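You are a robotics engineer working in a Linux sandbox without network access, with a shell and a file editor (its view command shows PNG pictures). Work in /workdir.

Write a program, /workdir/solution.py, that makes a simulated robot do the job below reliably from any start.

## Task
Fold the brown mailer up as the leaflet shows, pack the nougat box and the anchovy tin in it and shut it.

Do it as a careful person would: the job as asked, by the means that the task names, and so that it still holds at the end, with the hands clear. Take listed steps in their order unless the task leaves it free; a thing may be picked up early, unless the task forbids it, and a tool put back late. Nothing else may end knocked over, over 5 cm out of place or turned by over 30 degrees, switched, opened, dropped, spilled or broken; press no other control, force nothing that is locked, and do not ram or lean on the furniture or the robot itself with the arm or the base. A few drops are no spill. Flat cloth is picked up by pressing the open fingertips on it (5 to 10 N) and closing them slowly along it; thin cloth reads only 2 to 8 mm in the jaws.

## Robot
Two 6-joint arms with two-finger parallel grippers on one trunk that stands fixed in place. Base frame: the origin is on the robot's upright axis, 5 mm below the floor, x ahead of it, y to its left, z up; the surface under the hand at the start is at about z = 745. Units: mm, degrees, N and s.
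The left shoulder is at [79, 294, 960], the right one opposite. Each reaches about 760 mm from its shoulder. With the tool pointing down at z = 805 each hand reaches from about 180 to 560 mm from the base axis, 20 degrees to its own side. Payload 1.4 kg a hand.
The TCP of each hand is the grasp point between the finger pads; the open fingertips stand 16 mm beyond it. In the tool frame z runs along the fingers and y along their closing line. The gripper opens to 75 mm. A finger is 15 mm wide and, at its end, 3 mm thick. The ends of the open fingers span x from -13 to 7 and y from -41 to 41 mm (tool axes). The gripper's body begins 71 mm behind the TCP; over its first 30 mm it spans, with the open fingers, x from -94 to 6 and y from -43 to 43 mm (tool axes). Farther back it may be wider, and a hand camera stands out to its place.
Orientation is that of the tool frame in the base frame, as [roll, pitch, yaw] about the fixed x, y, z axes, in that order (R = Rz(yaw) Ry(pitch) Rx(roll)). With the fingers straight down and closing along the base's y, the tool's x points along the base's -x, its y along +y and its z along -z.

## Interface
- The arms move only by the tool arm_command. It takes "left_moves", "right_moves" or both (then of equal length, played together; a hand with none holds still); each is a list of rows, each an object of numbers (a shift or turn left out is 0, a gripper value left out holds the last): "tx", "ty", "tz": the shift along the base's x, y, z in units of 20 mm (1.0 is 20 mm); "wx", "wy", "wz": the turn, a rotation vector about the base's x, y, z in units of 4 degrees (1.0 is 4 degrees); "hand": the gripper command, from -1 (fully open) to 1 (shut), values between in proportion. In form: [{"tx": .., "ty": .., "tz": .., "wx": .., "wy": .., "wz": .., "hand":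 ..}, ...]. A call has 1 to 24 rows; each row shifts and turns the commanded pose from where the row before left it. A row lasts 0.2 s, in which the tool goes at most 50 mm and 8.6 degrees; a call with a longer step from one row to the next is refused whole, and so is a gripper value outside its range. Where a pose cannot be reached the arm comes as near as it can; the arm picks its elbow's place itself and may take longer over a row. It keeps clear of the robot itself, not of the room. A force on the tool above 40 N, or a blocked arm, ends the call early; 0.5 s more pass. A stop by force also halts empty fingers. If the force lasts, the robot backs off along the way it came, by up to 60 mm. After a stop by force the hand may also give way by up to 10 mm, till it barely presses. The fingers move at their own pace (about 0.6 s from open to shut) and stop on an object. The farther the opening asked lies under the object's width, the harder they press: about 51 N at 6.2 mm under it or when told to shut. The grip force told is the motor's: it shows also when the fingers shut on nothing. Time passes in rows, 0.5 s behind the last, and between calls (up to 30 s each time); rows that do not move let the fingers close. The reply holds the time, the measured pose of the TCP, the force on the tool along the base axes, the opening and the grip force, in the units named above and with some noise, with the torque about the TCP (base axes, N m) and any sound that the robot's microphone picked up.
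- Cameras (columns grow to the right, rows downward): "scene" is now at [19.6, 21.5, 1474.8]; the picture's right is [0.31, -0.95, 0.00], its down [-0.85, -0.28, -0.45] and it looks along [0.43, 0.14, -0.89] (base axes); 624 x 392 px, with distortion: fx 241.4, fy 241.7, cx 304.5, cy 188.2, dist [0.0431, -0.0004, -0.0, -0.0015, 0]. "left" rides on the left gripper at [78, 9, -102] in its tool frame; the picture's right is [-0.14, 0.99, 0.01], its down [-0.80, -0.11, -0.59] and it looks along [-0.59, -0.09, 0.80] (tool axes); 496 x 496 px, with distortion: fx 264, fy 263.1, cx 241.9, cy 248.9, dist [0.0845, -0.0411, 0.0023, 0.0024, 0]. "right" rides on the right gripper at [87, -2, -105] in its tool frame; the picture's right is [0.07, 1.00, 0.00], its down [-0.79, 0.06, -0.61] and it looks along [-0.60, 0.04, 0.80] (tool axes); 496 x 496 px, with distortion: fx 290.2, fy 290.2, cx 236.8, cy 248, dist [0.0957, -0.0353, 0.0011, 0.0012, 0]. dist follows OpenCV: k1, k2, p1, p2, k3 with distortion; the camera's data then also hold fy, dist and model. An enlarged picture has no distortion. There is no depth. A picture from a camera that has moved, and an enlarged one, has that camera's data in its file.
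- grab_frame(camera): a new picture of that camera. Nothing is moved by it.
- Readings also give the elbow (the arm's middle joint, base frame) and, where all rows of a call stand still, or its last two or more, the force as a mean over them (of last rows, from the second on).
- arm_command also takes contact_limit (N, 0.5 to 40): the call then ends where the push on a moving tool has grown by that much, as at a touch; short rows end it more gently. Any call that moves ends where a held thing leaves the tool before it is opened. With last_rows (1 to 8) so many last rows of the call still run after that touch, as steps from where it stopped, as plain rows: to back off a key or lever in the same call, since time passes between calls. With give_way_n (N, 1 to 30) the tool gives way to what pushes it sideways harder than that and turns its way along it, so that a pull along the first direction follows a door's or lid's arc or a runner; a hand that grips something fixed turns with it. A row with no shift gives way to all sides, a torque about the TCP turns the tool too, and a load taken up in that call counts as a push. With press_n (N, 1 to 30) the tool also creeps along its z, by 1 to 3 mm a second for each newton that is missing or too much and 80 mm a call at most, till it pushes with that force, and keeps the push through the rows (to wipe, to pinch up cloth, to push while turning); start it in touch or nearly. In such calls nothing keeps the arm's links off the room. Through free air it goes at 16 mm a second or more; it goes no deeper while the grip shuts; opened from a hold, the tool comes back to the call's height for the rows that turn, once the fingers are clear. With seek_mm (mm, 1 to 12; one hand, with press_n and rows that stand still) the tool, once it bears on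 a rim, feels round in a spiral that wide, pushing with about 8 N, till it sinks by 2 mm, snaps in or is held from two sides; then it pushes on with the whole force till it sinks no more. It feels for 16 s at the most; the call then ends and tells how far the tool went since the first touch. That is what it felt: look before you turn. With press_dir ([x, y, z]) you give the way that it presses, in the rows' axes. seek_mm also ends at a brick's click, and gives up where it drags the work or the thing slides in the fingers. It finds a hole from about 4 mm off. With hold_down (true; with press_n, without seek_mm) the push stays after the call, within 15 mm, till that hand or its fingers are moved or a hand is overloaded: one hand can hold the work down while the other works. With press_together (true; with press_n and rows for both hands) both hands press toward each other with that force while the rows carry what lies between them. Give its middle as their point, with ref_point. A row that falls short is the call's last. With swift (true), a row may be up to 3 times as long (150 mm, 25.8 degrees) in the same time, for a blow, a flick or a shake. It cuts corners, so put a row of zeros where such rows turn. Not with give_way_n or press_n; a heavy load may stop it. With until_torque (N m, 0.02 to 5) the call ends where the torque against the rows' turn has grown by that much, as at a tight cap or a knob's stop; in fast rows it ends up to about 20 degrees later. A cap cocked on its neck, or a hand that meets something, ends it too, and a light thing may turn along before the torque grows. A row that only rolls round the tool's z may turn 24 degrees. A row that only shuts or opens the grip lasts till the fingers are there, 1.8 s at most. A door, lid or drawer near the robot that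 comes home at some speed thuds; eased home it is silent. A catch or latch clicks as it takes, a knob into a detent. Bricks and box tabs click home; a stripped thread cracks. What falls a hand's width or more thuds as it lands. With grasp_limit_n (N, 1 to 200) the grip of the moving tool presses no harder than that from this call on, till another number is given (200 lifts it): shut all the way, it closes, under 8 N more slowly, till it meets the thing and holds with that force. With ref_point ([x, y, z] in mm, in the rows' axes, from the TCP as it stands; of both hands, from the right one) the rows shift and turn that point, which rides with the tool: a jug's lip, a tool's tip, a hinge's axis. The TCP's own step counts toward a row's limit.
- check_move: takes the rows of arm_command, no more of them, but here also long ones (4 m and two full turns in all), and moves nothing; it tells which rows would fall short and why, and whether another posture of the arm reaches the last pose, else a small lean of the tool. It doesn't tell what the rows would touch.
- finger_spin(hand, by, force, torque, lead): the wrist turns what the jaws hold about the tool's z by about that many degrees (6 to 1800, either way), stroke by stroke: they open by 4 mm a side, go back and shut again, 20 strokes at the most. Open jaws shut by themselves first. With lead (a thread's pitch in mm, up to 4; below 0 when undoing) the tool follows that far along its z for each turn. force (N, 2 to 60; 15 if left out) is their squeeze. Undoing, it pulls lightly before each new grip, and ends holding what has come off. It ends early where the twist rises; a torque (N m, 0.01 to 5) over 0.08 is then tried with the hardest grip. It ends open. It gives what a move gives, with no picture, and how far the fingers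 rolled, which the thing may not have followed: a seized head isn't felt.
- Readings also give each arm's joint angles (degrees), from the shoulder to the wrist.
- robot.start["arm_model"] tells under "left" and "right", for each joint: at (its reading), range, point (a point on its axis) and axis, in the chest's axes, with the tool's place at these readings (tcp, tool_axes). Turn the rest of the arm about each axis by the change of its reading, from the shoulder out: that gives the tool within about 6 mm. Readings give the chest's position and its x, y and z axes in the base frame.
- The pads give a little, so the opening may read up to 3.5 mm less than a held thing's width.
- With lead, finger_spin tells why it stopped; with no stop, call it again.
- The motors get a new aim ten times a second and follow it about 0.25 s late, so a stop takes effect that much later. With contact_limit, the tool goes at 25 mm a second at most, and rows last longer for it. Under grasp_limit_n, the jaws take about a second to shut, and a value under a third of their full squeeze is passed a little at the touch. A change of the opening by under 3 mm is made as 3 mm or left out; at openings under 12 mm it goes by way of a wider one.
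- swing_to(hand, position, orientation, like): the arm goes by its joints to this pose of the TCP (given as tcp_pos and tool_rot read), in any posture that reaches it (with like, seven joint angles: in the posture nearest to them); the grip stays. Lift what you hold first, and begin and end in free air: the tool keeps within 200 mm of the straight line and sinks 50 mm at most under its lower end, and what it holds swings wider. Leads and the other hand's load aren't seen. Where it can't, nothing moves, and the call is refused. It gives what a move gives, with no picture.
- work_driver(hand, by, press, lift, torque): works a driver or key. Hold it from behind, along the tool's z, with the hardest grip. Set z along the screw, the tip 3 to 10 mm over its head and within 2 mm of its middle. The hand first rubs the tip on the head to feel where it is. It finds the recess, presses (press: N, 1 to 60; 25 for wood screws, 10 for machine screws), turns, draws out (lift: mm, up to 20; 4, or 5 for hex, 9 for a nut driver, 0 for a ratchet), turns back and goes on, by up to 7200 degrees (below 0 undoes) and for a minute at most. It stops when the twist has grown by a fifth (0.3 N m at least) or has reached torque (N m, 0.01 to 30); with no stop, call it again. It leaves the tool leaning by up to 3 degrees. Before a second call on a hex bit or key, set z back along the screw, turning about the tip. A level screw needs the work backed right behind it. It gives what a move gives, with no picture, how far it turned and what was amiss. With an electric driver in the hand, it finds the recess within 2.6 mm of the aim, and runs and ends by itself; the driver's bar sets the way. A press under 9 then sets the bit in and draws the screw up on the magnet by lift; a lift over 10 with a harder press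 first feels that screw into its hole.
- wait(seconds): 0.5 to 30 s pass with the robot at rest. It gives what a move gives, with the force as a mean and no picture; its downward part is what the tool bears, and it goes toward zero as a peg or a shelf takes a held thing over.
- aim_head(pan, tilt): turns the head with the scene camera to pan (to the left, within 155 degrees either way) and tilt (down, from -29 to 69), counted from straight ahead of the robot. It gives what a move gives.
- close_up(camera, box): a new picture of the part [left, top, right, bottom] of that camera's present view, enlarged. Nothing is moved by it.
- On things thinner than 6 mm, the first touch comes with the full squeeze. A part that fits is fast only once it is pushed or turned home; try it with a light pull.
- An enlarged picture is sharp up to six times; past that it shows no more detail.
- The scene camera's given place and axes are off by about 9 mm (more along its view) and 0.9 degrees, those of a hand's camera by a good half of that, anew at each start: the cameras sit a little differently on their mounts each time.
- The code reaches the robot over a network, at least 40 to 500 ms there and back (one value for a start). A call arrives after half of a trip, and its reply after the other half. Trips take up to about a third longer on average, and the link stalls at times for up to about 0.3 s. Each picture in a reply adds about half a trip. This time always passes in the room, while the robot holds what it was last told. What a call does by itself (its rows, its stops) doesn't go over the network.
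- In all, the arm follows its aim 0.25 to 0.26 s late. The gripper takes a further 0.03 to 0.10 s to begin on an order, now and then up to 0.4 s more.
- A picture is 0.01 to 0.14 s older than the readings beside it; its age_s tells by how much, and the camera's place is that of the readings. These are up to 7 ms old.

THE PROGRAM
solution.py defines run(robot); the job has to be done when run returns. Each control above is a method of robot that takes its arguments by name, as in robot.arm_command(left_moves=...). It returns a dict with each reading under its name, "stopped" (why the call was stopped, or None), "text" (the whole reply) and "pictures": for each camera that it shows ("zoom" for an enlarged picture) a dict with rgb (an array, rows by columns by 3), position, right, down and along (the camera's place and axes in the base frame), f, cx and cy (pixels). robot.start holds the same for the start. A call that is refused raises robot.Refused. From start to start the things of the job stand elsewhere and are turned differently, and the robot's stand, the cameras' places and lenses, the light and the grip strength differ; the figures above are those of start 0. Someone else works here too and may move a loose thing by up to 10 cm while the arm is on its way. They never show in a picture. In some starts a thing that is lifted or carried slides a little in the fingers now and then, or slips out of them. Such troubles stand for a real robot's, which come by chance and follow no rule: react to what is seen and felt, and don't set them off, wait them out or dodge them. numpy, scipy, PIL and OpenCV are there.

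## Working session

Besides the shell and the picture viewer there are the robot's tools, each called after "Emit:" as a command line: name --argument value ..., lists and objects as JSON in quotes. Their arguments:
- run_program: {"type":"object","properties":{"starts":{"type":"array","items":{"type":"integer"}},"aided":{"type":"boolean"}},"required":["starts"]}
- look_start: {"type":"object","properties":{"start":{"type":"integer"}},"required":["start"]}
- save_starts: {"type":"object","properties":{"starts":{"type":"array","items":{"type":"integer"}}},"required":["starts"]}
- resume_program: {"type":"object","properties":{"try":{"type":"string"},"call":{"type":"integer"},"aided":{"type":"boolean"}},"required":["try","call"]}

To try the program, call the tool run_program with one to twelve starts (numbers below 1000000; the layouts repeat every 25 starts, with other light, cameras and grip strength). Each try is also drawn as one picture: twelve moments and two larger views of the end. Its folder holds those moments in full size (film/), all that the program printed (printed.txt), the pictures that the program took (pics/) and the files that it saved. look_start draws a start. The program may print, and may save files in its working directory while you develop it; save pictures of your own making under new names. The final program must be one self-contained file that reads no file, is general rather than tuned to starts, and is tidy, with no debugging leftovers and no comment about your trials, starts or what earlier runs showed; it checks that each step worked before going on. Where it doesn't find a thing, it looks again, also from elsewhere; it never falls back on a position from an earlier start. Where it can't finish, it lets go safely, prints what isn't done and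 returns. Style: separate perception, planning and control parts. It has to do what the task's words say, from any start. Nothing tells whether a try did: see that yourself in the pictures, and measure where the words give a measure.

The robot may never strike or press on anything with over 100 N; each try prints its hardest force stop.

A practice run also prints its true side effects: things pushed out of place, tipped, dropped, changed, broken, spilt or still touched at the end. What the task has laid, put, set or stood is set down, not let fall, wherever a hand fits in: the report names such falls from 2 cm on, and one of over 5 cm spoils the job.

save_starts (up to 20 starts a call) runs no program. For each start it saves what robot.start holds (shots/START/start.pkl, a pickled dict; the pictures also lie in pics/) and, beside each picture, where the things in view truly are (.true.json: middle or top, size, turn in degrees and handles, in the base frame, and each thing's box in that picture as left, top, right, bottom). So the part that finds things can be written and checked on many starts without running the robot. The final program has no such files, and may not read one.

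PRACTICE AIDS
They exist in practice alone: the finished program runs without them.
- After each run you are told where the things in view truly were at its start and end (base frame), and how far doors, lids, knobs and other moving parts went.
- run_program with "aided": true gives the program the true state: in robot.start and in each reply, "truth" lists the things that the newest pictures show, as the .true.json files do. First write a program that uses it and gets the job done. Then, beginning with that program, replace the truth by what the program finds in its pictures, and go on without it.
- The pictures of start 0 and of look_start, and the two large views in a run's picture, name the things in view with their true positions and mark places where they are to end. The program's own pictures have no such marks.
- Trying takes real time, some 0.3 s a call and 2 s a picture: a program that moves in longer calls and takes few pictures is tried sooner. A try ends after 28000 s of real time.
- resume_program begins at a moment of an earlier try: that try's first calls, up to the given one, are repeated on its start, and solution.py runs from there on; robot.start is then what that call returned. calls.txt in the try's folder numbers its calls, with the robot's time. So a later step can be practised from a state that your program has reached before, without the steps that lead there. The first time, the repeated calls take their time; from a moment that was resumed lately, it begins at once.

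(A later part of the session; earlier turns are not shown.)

View /workdir/dev/m.png

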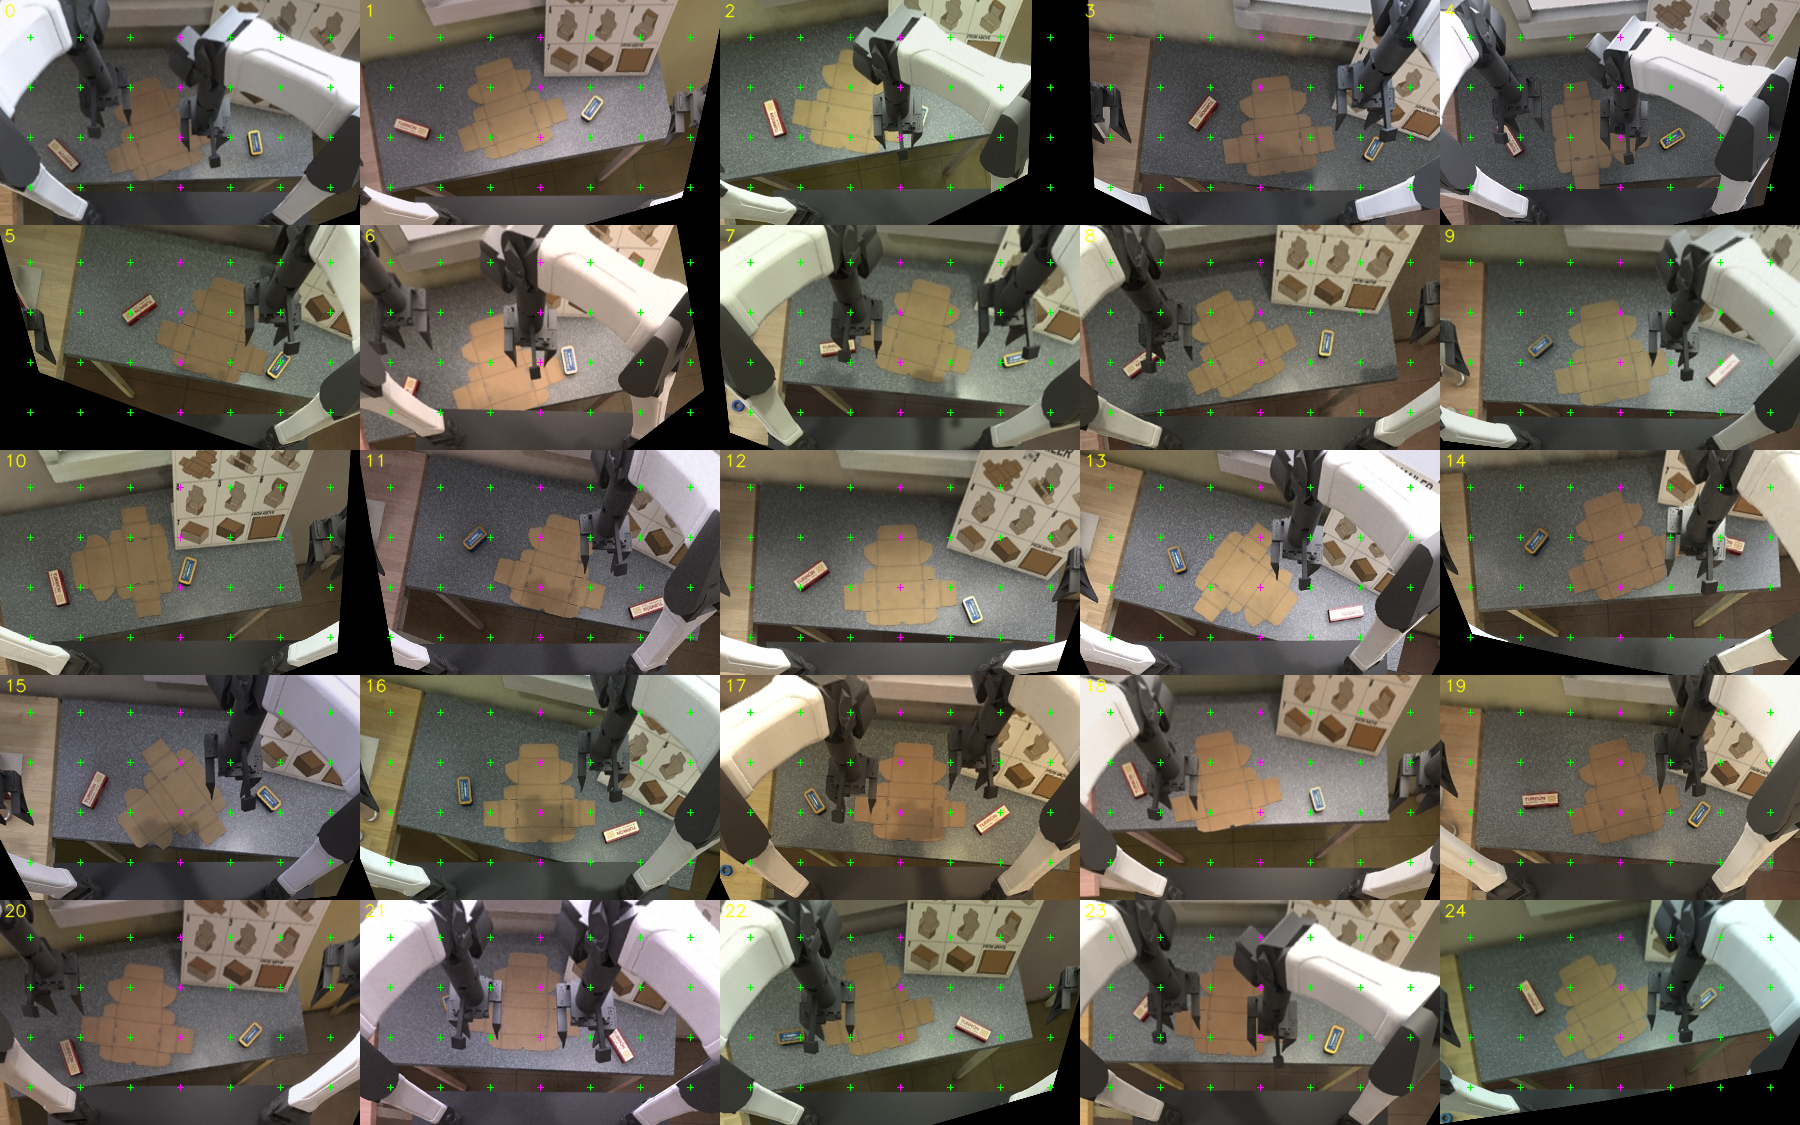

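```bash
cd /workdir; ls; ls dev dev/exp runs; cat dev/base0.py; cat dev/ctl0.py
```

```text
dev
pics
runs
shots
solution.py
start0
dev:
all0.png
all1.png
an1.py
an2.py
an3.py
an4.py
an5.py
an6.py
base0.py
blank.png
cal.pkl
ctl0.py
exp
flat0.py
geo.py
kin0.py
leaf.png
m.png
mont.py
rect.py
summ.py
top.py

dev/exp:
e1.py
e2.py
e3.py
e4.py
e5.py
e6.py
e7.py

runs:
003_start1
004_start12
005_start0
005_start12
005_start16
006_start16
007_start16
008_start16
009_start16
010_start16
import numpy as np, time, pickle, json, cv2
from scipy.spatial.transform import Rotation as Rot
from PIL import Image
np.set_printoptions(precision=1, suppress=True, linewidth=200)
def rv(v): return Rot.from_rotvec(np.radians(np.asarray(v,float))).as_matrix()
def logr(R): return np.degrees(Rot.from_matrix(R).as_rotvec())
def unit(v): v=np.asarray(v,float); return v/np.linalg.norm(v)
DOWN=np.diag([-1.,1,-1])
def frame(z,x=None,y=None):
    z=unit(z)
    if x is not None:
        x=unit(np.asarray(x,float)-z*np.dot(x,z)); y=np.cross(z,x)
    else:
        y=unit(np.asarray(y,float)-z*np.dot(y,z)); x=np.cross(y,z)
    return np.array([x,y,z]).T
class Bot:
    def __init__(s,robot):
        s.r=robot; s.last=robot.start; s.log=[]; s.truth={}
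        s.cmd={h:s.pose(h) for h in ('left','right')}
        s.note('start',{},robot.start)
    def pose(s,h,r=None):
        r=r or s.last
        return np.array(r[h+'_tcp_pos'],float),Rot.from_euler('xyz',r[h+'_tool_rot'],degrees=True).as_matrix()
    def note(s,name,kw,r):
        e={k:v for k,v in r.items() if k!='pictures'}
        e['call']=name; e['kw']=kw; e['cmd']={h:(p.copy(),R.copy()) for h,(p,R) in s.cmd.items()}; e['wall']=time.time()
        s.log.append(e)
        if 'left_tcp_pos' in r: s.last=r
        for t in r.get('truth',[]) or []: s.truth[t['name'].replace('brown mailer ','')]=t
    def call(s,name,**kw):
        r=getattr(s.r,name)(**kw); s.note(name,kw,r); return r
    def pic(s,cam,box=None,tag=None):
        r=s.call('grab_frame',camera=cam) if box is None else s.call('close_up',camera=cam,box=[float(b) for b in box])
        p=dict(r['pictures'][cam if box is None else 'zoom']); p['cam']=cam; p['tag']=tag
        s.log[-1]['pic']=p; s.log[-1]['state']={k:v for k,v in s.last.items() if k not in('pictures','text','truth')}
        return p
    def save(s): pickle.dump(s.log,open('log.pkl','wb'))
    def move(s,left=None,right=None,step=30,astep=7,hand={},settle=0,**kw):
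        T={h:t for h,t in (('left',left),('right',right)) if t is not None}
        n=1
        for h,(p,R) in T.items():
            n=max(n,np.linalg.norm(p-s.cmd[h][0])/step,np.linalg.norm(logr(R@s.cmd[h][1].T))/astep)
        n=int(np.ceil(n)); rows={}
        for h,(p,R) in T.items():
            d=(np.asarray(p)-s.cmd[h][0])/n/20; w=logr(R@s.cmd[h][1].T)/n/4
            row=dict(zip(('tx','ty','tz','wx','wy','wz'),map(float,[*d,*w])))
            if h in hand: row['hand']=hand[h]
            rows[h]=[row]*n+[{'tx':0.0}]*settle
        for h,(p,R) in T.items(): s.cmd[h]=(np.array(p,float),R.copy())
        for i in range(0,n+settle,24):
            r=s.call('arm_command',**{h+'_moves':v[i:i+24] for h,v in rows.items()},**kw)
            if r['stopped']:
                print('STOP',r['stopped']); break
        return r
    def rep(s,h,tag=''):
        p,R=s.pose(h)
        print(tag,h,'t',s.last['time_s'],'p',p,'err',p-s.cmd[h][0],logr(R@s.cmd[h][1].T),'F',s.last[h+'_ft_force'],'w',s.last[h+'_grip_width'])
def proj(p,X):
    X=np.atleast_2d(X)-p['position']; z=X@p['along']; x=X@p['right']/z; y=X@p['down']/z
    if 'dist' in p:
        k1,k2,p1,p2,k3=p['dist']; r2=x*x+y*y; k=1+k1*r2+k2*r2*r2
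        x,y=x*k+2*p1*x*y+p2*(r2+2*x*x),y*k+p1*(r2+2*y*y)+2*p2*x*y
    return np.c_[p['cx']+p['f']*x,p['cy']+p.get('fy',p['f'])*y]
def boxof(p,X,m=5):
    u=proj(p,X); H,W=p['rgb'].shape[:2]
    return [max(0,u[:,0].min()-m),max(0,u[:,1].min()-m),min(W,u[:,0].max()+m),min(H,u[:,1].max()+m)]
SG={'left':1,'right':-1}
def Rx(a): a=np.radians(a); c,s=np.cos(a),np.sin(a); return np.array([[1,0,0],[0,c,-s],[0,s,c]])
def Ry(a): a=np.radians(a); c,s=np.cos(a),np.sin(a); return np.array([[c,0,s],[0,1,0],[-s,0,c]])
def Rz(a): a=np.radians(a); c,s=np.cos(a),np.sin(a); return np.array([[c,-s,0],[s,c,0],[0,0,1]])
def joints(h,r):
    q=r[h+'_joint angles']; s=SG[h]; return np.array([-s*q[0],q[1],q[3],q[4],s*(q[5]-90),s*q[6]])
def fk(h,q):
    R=Rz(q[0]); p=np.array([60,300.*SG[h],960])+R@[20,0,0]
    R=R@Ry(q[1]); p=p+R@[0,0,264]
    R=R@Ry(q[2]-90); p=p+R@[245,0,60]
    R=R@Ry(q[3]-90); p=p+R@[0,0,-74]
    R=R@Rx(q[4])@Rz(q[5]); return p+R@[-44,0,-166.3],R@DOWN
def ik(h,p,R):
    W=np.asarray(p,float)-R@[44,0,166.3]-[60,300*SG[h],960]; psi=np.degrees(np.arctan2(W[1],W[0]))
    phi,al,ga=Rot.from_matrix(Rz(-psi)@R@DOWN).as_euler('YXZ',degrees=True)
    w=Rz(-psi)@W-Ry(phi)@[0,0,-74]-[20,0,0]; d=np.hypot(w[0],w[2]); L1,L2=264,np.hypot(245,60); off=np.degrees(np.arctan2(60,245))
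    bend=np.degrees(np.arccos(np.clip((d*d-L1*L1-L2*L2)/2/L1/L2,-1,1)))
    q2=np.degrees(np.arctan2(w[0],w[2])-np.arctan2(L2*np.sin(np.radians(bend)),L1+L2*np.cos(np.radians(bend))))
    q4=bend+off
    return np.array([psi,q2,q4,phi+180-q2-q4,al,ga])
def jac(h,q):
    p,R=fk(h,q); J=np.zeros((6,6))
    for i in range(6):
        d=np.zeros(6); d[i]=1e-3; p2,R2=fk(h,q+d); J[:,i]=np.r_[(p2-p)/1000,np.radians(logr(R2@R.T))]/np.radians(1e-3)
    return J
LO=np.array([-140,-88,2,-88,-88,-118.]); HI=np.array([140,118,175,88,88,118.])
def feasible(h,p,R,m=3):
    q=ik(h,p,R); return np.all(q>LO+m) and np.all(q<HI-m) and q[2]>25 and np.linalg.norm(fk(h,q)[0]-p)<0.5
PARK={h:(np.array([270,SG[h]*430,980.]),DOWN) for h in SG}
def run(robot):
    import sys,traceback
    so=sys.stdout; sys.stdout=open('out.txt','w')
    b=Bot(robot)
    try: go(b)
    except Exception: traceback.print_exc(file=so)
    finally: b.save(); sys.stdout.close(); sys.stdout=so
def grav(q):
    s2=np.sin(np.radians(q[1]))*264; f=np.sin(np.radians(q[1]+q[2]-13.8))*252; ph=np.radians(q[1]+q[2]+q[3]); w=np.sin(ph)*(74+90*np.cos(np.radians(q[4]))); w5=np.cos(ph)*np.sin(np.radians(q[4]))*90
    return np.array([0,(s2*3+f*1.9+w*1.)/1000,(f*1.9+w)/500,w/160,w5/90,0])
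KP=np.array([80,80,80,10,10,10.])
class Arm:
    def __init__(s,b,h,P):
        s.b=b; s.h=h; s.P={k:np.array(v) for k,v in P.items()}; s.q=joints(h,b.last); s.s=np.zeros(6); s.F=np.zeros(3); s.integ=np.zeros(6)
        s.fr=s.P['fr']; s.bias=s.P['bias']; s.w=b.last[h+'_grip_width']
    def fk(s,q):
        p,R=fk(s.h,q+s.P['off']+s.P['flex']*grav(q)); return p+s.P['bt']+R@[0,0,16],R
    def ik(s,p,R):
        qt=ik(s.h,p-s.P['bt']-R@[0,0,16],R); q=qt-s.P['off']; q=qt-s.P['off']-s.P['flex']*grav(q); q=qt-s.P['off']-s.P['flex']*grav(q)
        if np.linalg.norm(s.fk(q)[0]-p)>1 or (q<LO+1.5).any() or (q>HI-1.5).any() or q[2]<18: raise ValueError(f'unreachable {s.h} {p} {q}')
        return q
    def now(s): return s.fk(s.qnow())
    def qnow(s): return ik(s.h,*s.b.pose(s.h))
    def goal(s): return s.fk(s.q)
    def plan(s,wps,v=20,va=6):
        out=[]; p0,R0=s.goal(); F0=s.F; w0=s.w; q0=s.q
        for w in wps:
            p=np.array(w.get('p',p0),float)+w.get('d',0); R=w.get('R',R0); F=np.array(w.get('F',F0),float); wd=w.get('w',w0); r=logr(R@R0.T)
            n=int(np.ceil(max(w.get('n',1),np.linalg.norm(p-p0)/w.get('v',v),np.linalg.norm(r)/va))); q1=s.ik(p,R)
            if w.get('j'): n=max(n,int(abs(q1-q0).max()/4)+1)
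            for t in np.arange(1,n+1)/n: out.append((q0+(q1-q0)*t if w.get('j') else s.ik(p0+(p-p0)*t,rv(r*t)@R0),F0+(F-F0)*t,w0+(wd-w0)*t))
            p0,R0,F0,w0,q0=p,R,F,wd,q1
        return out
    def row(s,q,F,w):
        s.s=np.clip(s.s+(q-s.q)/.12,-1,1); s.q=q; s.F=F; s.w=w
        qc=q+s.bias+s.fr*s.s+s.integ
        if F.any():
            R=fk(s.h,q)[1]; qc=qc+np.degrees(jac(s.h,q).T@np.r_[F,np.cross(R[:,2]*.016,F)]/KP)
        qc=np.clip(qc,LO+.7,HI-.7); qc[2]=max(qc[2],17)
        p,R=fk(s.h,qc); p0,R0=s.b.cmd[s.h]; d=p-p0; r=logr(R@R0.T)
        d*=min(1,49/(np.linalg.norm(d)+1e-9)); r*=min(1,8.4/(np.linalg.norm(r)+1e-9)); s.b.cmd[s.h]=(p0+d,rv(r)@R0)
        return dict(zip(('tx','ty','tz','wx','wy','wz','hand'),map(float,[*d/20,*r/4,np.clip(1-w/37.5,-1,1)])))
    def lag(s): return ik(s.h,*s.b.cmd[s.h])-s.qnow()
    def rep(s,tag=''):
        p,R=s.now(); g,G=s.goal(); print(tag,s.h[0],f"#{len(s.b.log)-1}",'p',p,'e',p-g,logr(R@G.T),'lag',s.lag(),'F',s.b.last[s.h+'_ft_force'],'w',s.b.last[s.h+'_grip_width'])
def play(b,plans,**kw):
    n=max(len(p) for p in plans.values())
    for i in range(0,n,24):
        rows={a.h+'_moves':[a.row(*p[min(k,len(p)-1)]) for k in range(i,min(n,i+24))] for a,p in plans.items()}
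        r=b.call('arm_command',**rows,**kw)
        odd=[l for l in r['text'].split('\n') if not l.startswith(('time_s','left_','right_','chest','head','left joints','right joints'))]
        if odd or r['stopped']: print('NOTE',odd,r['stopped'])
    return r
def mv(a,*wps,v=20,**kw): return play(a.b,{a:a.plan(wps,v)},**kw)
def settle(a,n=3,tol=.7):
    for i in range(n):
        if np.linalg.norm(a.now()[0]-a.goal()[0])<tol: break
        e=a.q-a.qnow(); big=abs(e)>.05; same=big&(a.s*np.sign(e)>.9); a.integ[same]+=e[same]; a.s[big]=np.sign(e[big])
        mv(a,{})
def angles(b,tag='',cams=('left','right')):
    b.truth={}
    for c in cams: b.pic(c,tag=f'{c[0]}_{tag}')
    m=b.truth.get('brown mailer',{})
    print('  >>',tag,m.get('centre'),m.get('yaw'),m.get('tilt'),{''.join(w[0] for w in k.split()):t['now'] for k,t in sorted(b.truth.items()) if abs(t.get('now',0))>0})
CAL16={'left':{'off': [-0.16, -1.94, 1.42, -0.75, -0.39, 3.55],'bt': [2.63, 5.15, -3.27], 'flex': [0,1.04, 0.03, 1.0, 0.27,0],'fr':[.25,1.6,1.2,.9,.8,.7],'bias':[-.1,.25,-.9,.55,0,.1]},
 'right':{'off': [-0.05, -2.28, 0.48, -2.08, -2.27, -0.7],'bt': [-13.45, 7.07, -6.66], 'flex': [0,1.64, -0.73, 0.7, 0.01,0],'fr':[.25,1.5,1.1,.7,.72,.52],'bias':[-.03,-.27,-.1,-.1,0,.1]}}
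```

View /workdir/start0/pics/000_scene.png

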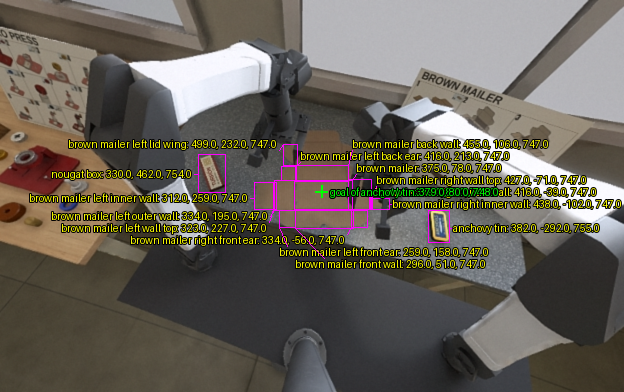

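```bash
cd /workdir; cat dev/exp/e7.py; cat dev/flat0.py; cat dev/mont.py; cat runs/010_start16/out.txt | cut -c1-220 | head -70
```

```text
def go(b):
    L,R=Arm(b,'left',CAL16['left']),Arm(b,'right',CAL16['right']); T=734.8; TR=731.3
    b.call('aim_head',pan=0,tilt=62); sc=b.pic('scene')
    def shot(tag): angles(b,tag,['right'])
    RL=Rx(-30)@Rz(-90)@DOWN
    Rt=DOWN; o=np.zeros(3)
    def arc(a,r): a=np.radians(a); return o+[385,-97-r*np.cos(a),TR+r*np.sin(a)]
    def rad(a): a=np.radians(a); return np.array([0,np.cos(a),-np.sin(a)])
    play(b,{L:L.plan([dict(p=[385,50,T+60],R=RL,w=74,j=1)],35),R:R.plan([dict(p=arc(0,140)+[0,0,40],R=Rt,w=0,j=1)],35)})
    mv(L,dict(p=[385,50,T+3],v=10),dict(F=[0,0,-22],n=3)); L.rep()
    mv(R,dict(p=arc(0,140),v=8),dict(F=[0,0,-2]),dict(p=arc(0,126),v=3),dict(F=[0,6,-3],n=4),{}); R.rep()
    mv(R,*[dict(p=arc(a,126-a/5),F=(6-a/20)*rad(a)) for a in range(5,51,7)]); R.rep(); shot('s')
    mv(R,dict(F=[0,0,0],n=3),dict(d=[0,-55,0],v=10)); shot('rel')
    b.call('wait',seconds=6); shot('wait')
    if b.truth['right inner wall']['now']>2:
        mv(R,dict(p=arc(0,150)+[0,0,50]),dict(p=arc(0,150)+[0,0,3],R=Rx(25)@DOWN),dict(p=arc(0,110)+[0,0,3],v=5),dict(p=arc(0,100)+[0,0,10],v=5),dict(p=arc(0,50)+[0,0,25],v=5)); shot('under')
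        for A in (60,90,120):
            mv(R,*[dict(p=arc(a,50)) for a in range(30,A+1,10)]); R.rep(); shot(f'f{A}')
            mv(R,*[dict(p=arc(a,50)) for a in range(A,19,-10)],dict(d=[0,-70,0])); shot('rel')
        b.call('wait',seconds=10); shot('wait')
    Rt=Rz(80)@DOWN
    def arc(a,r): a=np.radians(a); return np.array([331-r*np.cos(a),-35,TR+r*np.sin(a)])
    def rad(a): a=np.radians(a); return np.array([np.cos(a),0,-np.sin(a)])
    mv(R,dict(p=[385,-250,TR+150]),dict(p=arc(0,75)+[0,0,150],R=Rt),dict(p=arc(0,75),v=15),dict(F=[0,0,-3]),{}); R.rep('dn')
    mv(R,dict(p=arc(0,64),v=3),dict(F=[7,0,-4],n=5),{}); R.rep('push'); shot('p')
    mv(R,*[dict(p=arc(a,64),F=7*rad(a)) for a in range(10,61,12)]); R.rep(); shot('f')
    mv(R,dict(F=[0,0,0],n=3),dict(d=[-45,0,0],v=10)); shot('rel')
from scipy.optimize import least_squares
from scipy import ndimage as ndi
def _half():
    notch=[(11*np.sin(a),-115+11*np.cos(a)) for a in np.radians([0,30,60,90])]
    tuck=[(53.1+24*np.cos(a),250.3+24*np.sin(a)) for a in np.radians([0,22.5,45,67.5,90])]
    return notch+[(90,-115),(90,-113.2),(115,-111.1),(139,-97.3),(139,-61),(136,-57.2),(136,-55.3),(154.3,-55.3),(154.3,-51.2),(219,-48.3),
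      (219,-38.5),(221.7,-37.2),(221.7,-20),(219,-18.2),(219,18.2),(221.7,20),(221.7,37.2),(219,38.5),(219,48.3),(154.3,51.2),(154.3,55.3),(136,55.3),(136,57.2),(139,61),(139,97.3),(115,111.1),(90,113.2),(90,115),(82,115),
      (82,117.9),(89.7,119.2),(96,121.8),(107,128.8),(116,137.7),(124,147.9),(133.2,162),(133.2,195.1),(82,212.5),(82,219.7),(77.1,219.7)]+tuck
HALF=np.array(_half()); OUT=np.r_[HALF,HALF[:0:-1]*[-1,1]]
def sample_outline(poly,step=4):
    P=[];N=[];I=[]
    for i,(a,b) in enumerate(zip(poly,np.roll(poly,-1,0))):
        L=np.linalg.norm(b-a)
        if L<7: continue
        d=(b-a)/L
        for t in np.linspace(2.5,L-2.5,max(1,int(L/step))): P.append(a+d*t); N.append([d[1],-d[0]]); I.append(i)
    return np.c_[P,np.zeros(len(P))],np.c_[N,np.zeros(len(P))],np.array(I)
OP,ON,OI=sample_outline(OUT)
_k=abs(OP[:,0])<220; OP,ON,OI=OP[_k],ON[_k],OI[_k]
def camRt(p): return np.array([p['right'],p['down'],p['along']]).T,np.array(p['position'])
def withRt(p,R,t): return dict(p,right=R[:,0],down=R[:,1],along=R[:,2],position=t)
def brown(p,inside):
    im=p['rgb'].astype('f4'); 
    f=im[...,0]-im[...,2]
    return f
def samp(im,u): return cv2.remap(im,u[...,0].astype('f4'),u[...,1].astype('f4'),cv2.INTER_LINEAR,borderMode=cv2.BORDER_REPLICATE)
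def edges(p,f,X,Nn,rng):
    u=proj(p,X); T=np.cross([0,0,1.],Nn); t=proj(p,X+T*.5)-u; t/=np.linalg.norm(t,axis=1)[:,None]; n=np.c_[t[:,1],-t[:,0]]
    n*=np.sign(((proj(p,X+Nn*.5)-u)*n).sum(1))[:,None]
    H,W=f.shape; d=(X-p['position']); z=d@p['along']
    ok=(u[:,0]>3)&(u[:,0]<W-4)&(u[:,1]>3)&(u[:,1]<H-4)&(z>0.55*np.linalg.norm(d,axis=1))
    s=np.arange(-rng-4,rng+4.01,.5); U=u[:,None]+s[None,:,None]*n[:,None]; v=samp(f,U)
    g=-ndi.gaussian_filter1d(v,1.6,axis=1,order=1); g[:,:8]=0; g[:,-8:]=0
    k=g.argmax(1).clip(8,len(s)-9); i=np.arange(len(k)); a,b,c=g[i,k-1],g[i,k],g[i,k+1]
    o=s[k]+.25*(a-c)/np.minimum(a-2*b+c,-1e-6); ok&=(v[i,k-6]-v[i,k+6]>18)&(k>8)&(k<len(s)-9)
    e=u+o[:,None]*n
    if 'mask' in p: ok&=samp(p['mask'],e[None])[0]==0
    return ok,e,n
def fitcam(ps,c,B,ranges=(25,25,14,8,4,3,2)):
    X=(OP+[0,0,1.5])@B.T+c; Nn=ON@B.T; R,t=camRt(ps[0]); R=Rot.from_matrix(R).as_matrix(); F=[brown(p,None) for p in ps]
    for rg in ranges:
        E=[edges(withRt(p,R,t),f,X,Nn,rg) for p,f in zip(ps,F)]
        def res(x): 
            R2=rv(x[3:])@R
            return np.concatenate([((proj(withRt(p,R2,t+x[:3]),X[ok])-e[ok])*n[ok]).sum(1) for p,(ok,e,n) in zip(ps,E)]+[x*[.02,.02,.02,.05,.05,.05]*rg/3])
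        r=least_squares(res,np.zeros(6),loss='cauchy',f_scale=rg/6); R=rv(r.x[3:])@R; t=t+r.x[:3]
    return R,t,r.fun[:-6],E,np.linalg.inv(r.jac.T@r.jac)
def handmask(p):
    im=cv2.GaussianBlur(p['rgb'],(0,0),1).astype('f4')
    return None
import sys,pickle,glob,numpy as np,cv2
from PIL import Image
def lastrun(k=-1): return sorted(glob.glob('/workdir/runs/*'),key=lambda s:int(s.split('/')[-1].split('_')[0]))[k]
def mont(ims,cols=3,out='/workdir/dev/m.png',labels=None,scale=1):
    h=max(i.shape[0] for i in ims); w=max(i.shape[1] for i in ims); rows=-(-len(ims)//cols)
    M=np.zeros((rows*h,cols*w,3),np.uint8)
    for k,i in enumerate(ims):
        y,x=k//cols*h,k%cols*w; M[y:y+i.shape[0],x:x+i.shape[1]]=i[...,:3]
        if labels: cv2.putText(M,str(labels[k]),(x+4,y+int(16/scale)),0,0.55/scale,(255,255,0),max(1,int(round(1/scale))),cv2.LINE_AA)
    if scale!=1: M=cv2.resize(M,None,fx=scale,fy=scale,interpolation=cv2.INTER_AREA if scale<1 else cv2.INTER_CUBIC)
    Image.fromarray(M).save(out)
if __name__=='__main__':
    import re
    L=pickle.load(open(lastrun()+'/log.pkl','rb'))
    pat=sys.argv[1]; cols=int(sys.argv[2]) if len(sys.argv)>2 else 3; sc=float(sys.argv[3]) if len(sys.argv)>3 else 1
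    P=[e['pic'] for e in L if 'pic' in e and e['pic']['tag'] and re.search(pat,e['pic']['tag'])]
    mont([p['rgb'] for p in P],cols,labels=[p['tag'] for p in P],scale=sc)
 l #4 p [374.5  57.3 731.6] e [-10.5   7.3  -6.2] [ 1.9  2.1 -0.4] lag [-0.2  7.5  3.8  3.9  3.9  0. ] F [-3.9, 2.3, 28.7] w 74.5
 r #5 p [ 381.8 -222.1  731.1] e [-3.2  0.9 -0.2] [ 0.3  1.  -0. ] lag [ 1.6  1.4 -0.9 -2.9  6.2 -1.9] F [-4.4, -7.1, 5.1] w 0.0
 r #6 p [ 389.6 -159.9  813.5] e [ 4.6 16.6 -3. ] [ 3.8 -1.3  0.5] lag [ 0.2 -1.2 -1.7  1.8 -0.3 -0.8] F [-0.2, -0.4, -1.8] w 0.0
  >> s [385.0, -4.0, 736.0] -90.0 0 {'riw': -0.2, 'row': 0.9, 'rwt': -0.3}
  >> rel [385.0, -4.0, 736.0] -90.0 0 {'riw': -0.2, 'row': 0.9, 'rwt': -0.3}
  >> wait [385.0, -4.0, 736.0] -90.0 0 {'riw': -0.2, 'row': 0.9, 'rwt': -0.3}
NOTE ['right hand out of reach, approached as far as the arm can: row 24 (row 24: the arm would meet the other arm; short by 6.0 mm and 0.0 degrees)'] None
NOTE ['right hand out of reach, approached as far as the arm can: row 1 (row 1: the arm would meet the other arm; short by 15.0 mm and 0.0 degrees)'] None
dn r #13 p [251.1 -33.5 793.6] e [-4.9  1.5 62.4] [0.5 1.2 0.5] lag [  0.   10.1   4.6 -13.6  -0.3   0.4] F [0.3, 0.2, 1.5] w 0.0
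NOTE ['right hand out of reach, approached as far as the arm can: row 1 (row 1: the arm would meet the other arm; short by 14.0 mm and 1.0 degrees)'] None
push r #14 p [251.1 -33.5 793.6] e [-15.9   1.5  62.3] [0.5 1.2 0.5] lag [ -3.1  10.6  -0.8 -17.7  -6.1   3.5] F [0.9, -0.1, 1.7] w 0.0
  >> p [385.0, -4.0, 736.0] -90.0 0 {'row': 0.9}
 r #16 p [260.5 -44.8 833.6] e [-36.6  -9.8  48.1] [-1.4  4.4  0.8] lag [ -3.1   9.3  -1.3 -15.6  -4.3   2.9] F [-3.6, -4.2, 0.1] w 0.0
  >> f [385.0, -4.0, 736.0] -90.0 0 {'row': 0.9}
  >> rel [385.0, -4.0, 736.0] -90.0 0 {'row': 0.9}
```

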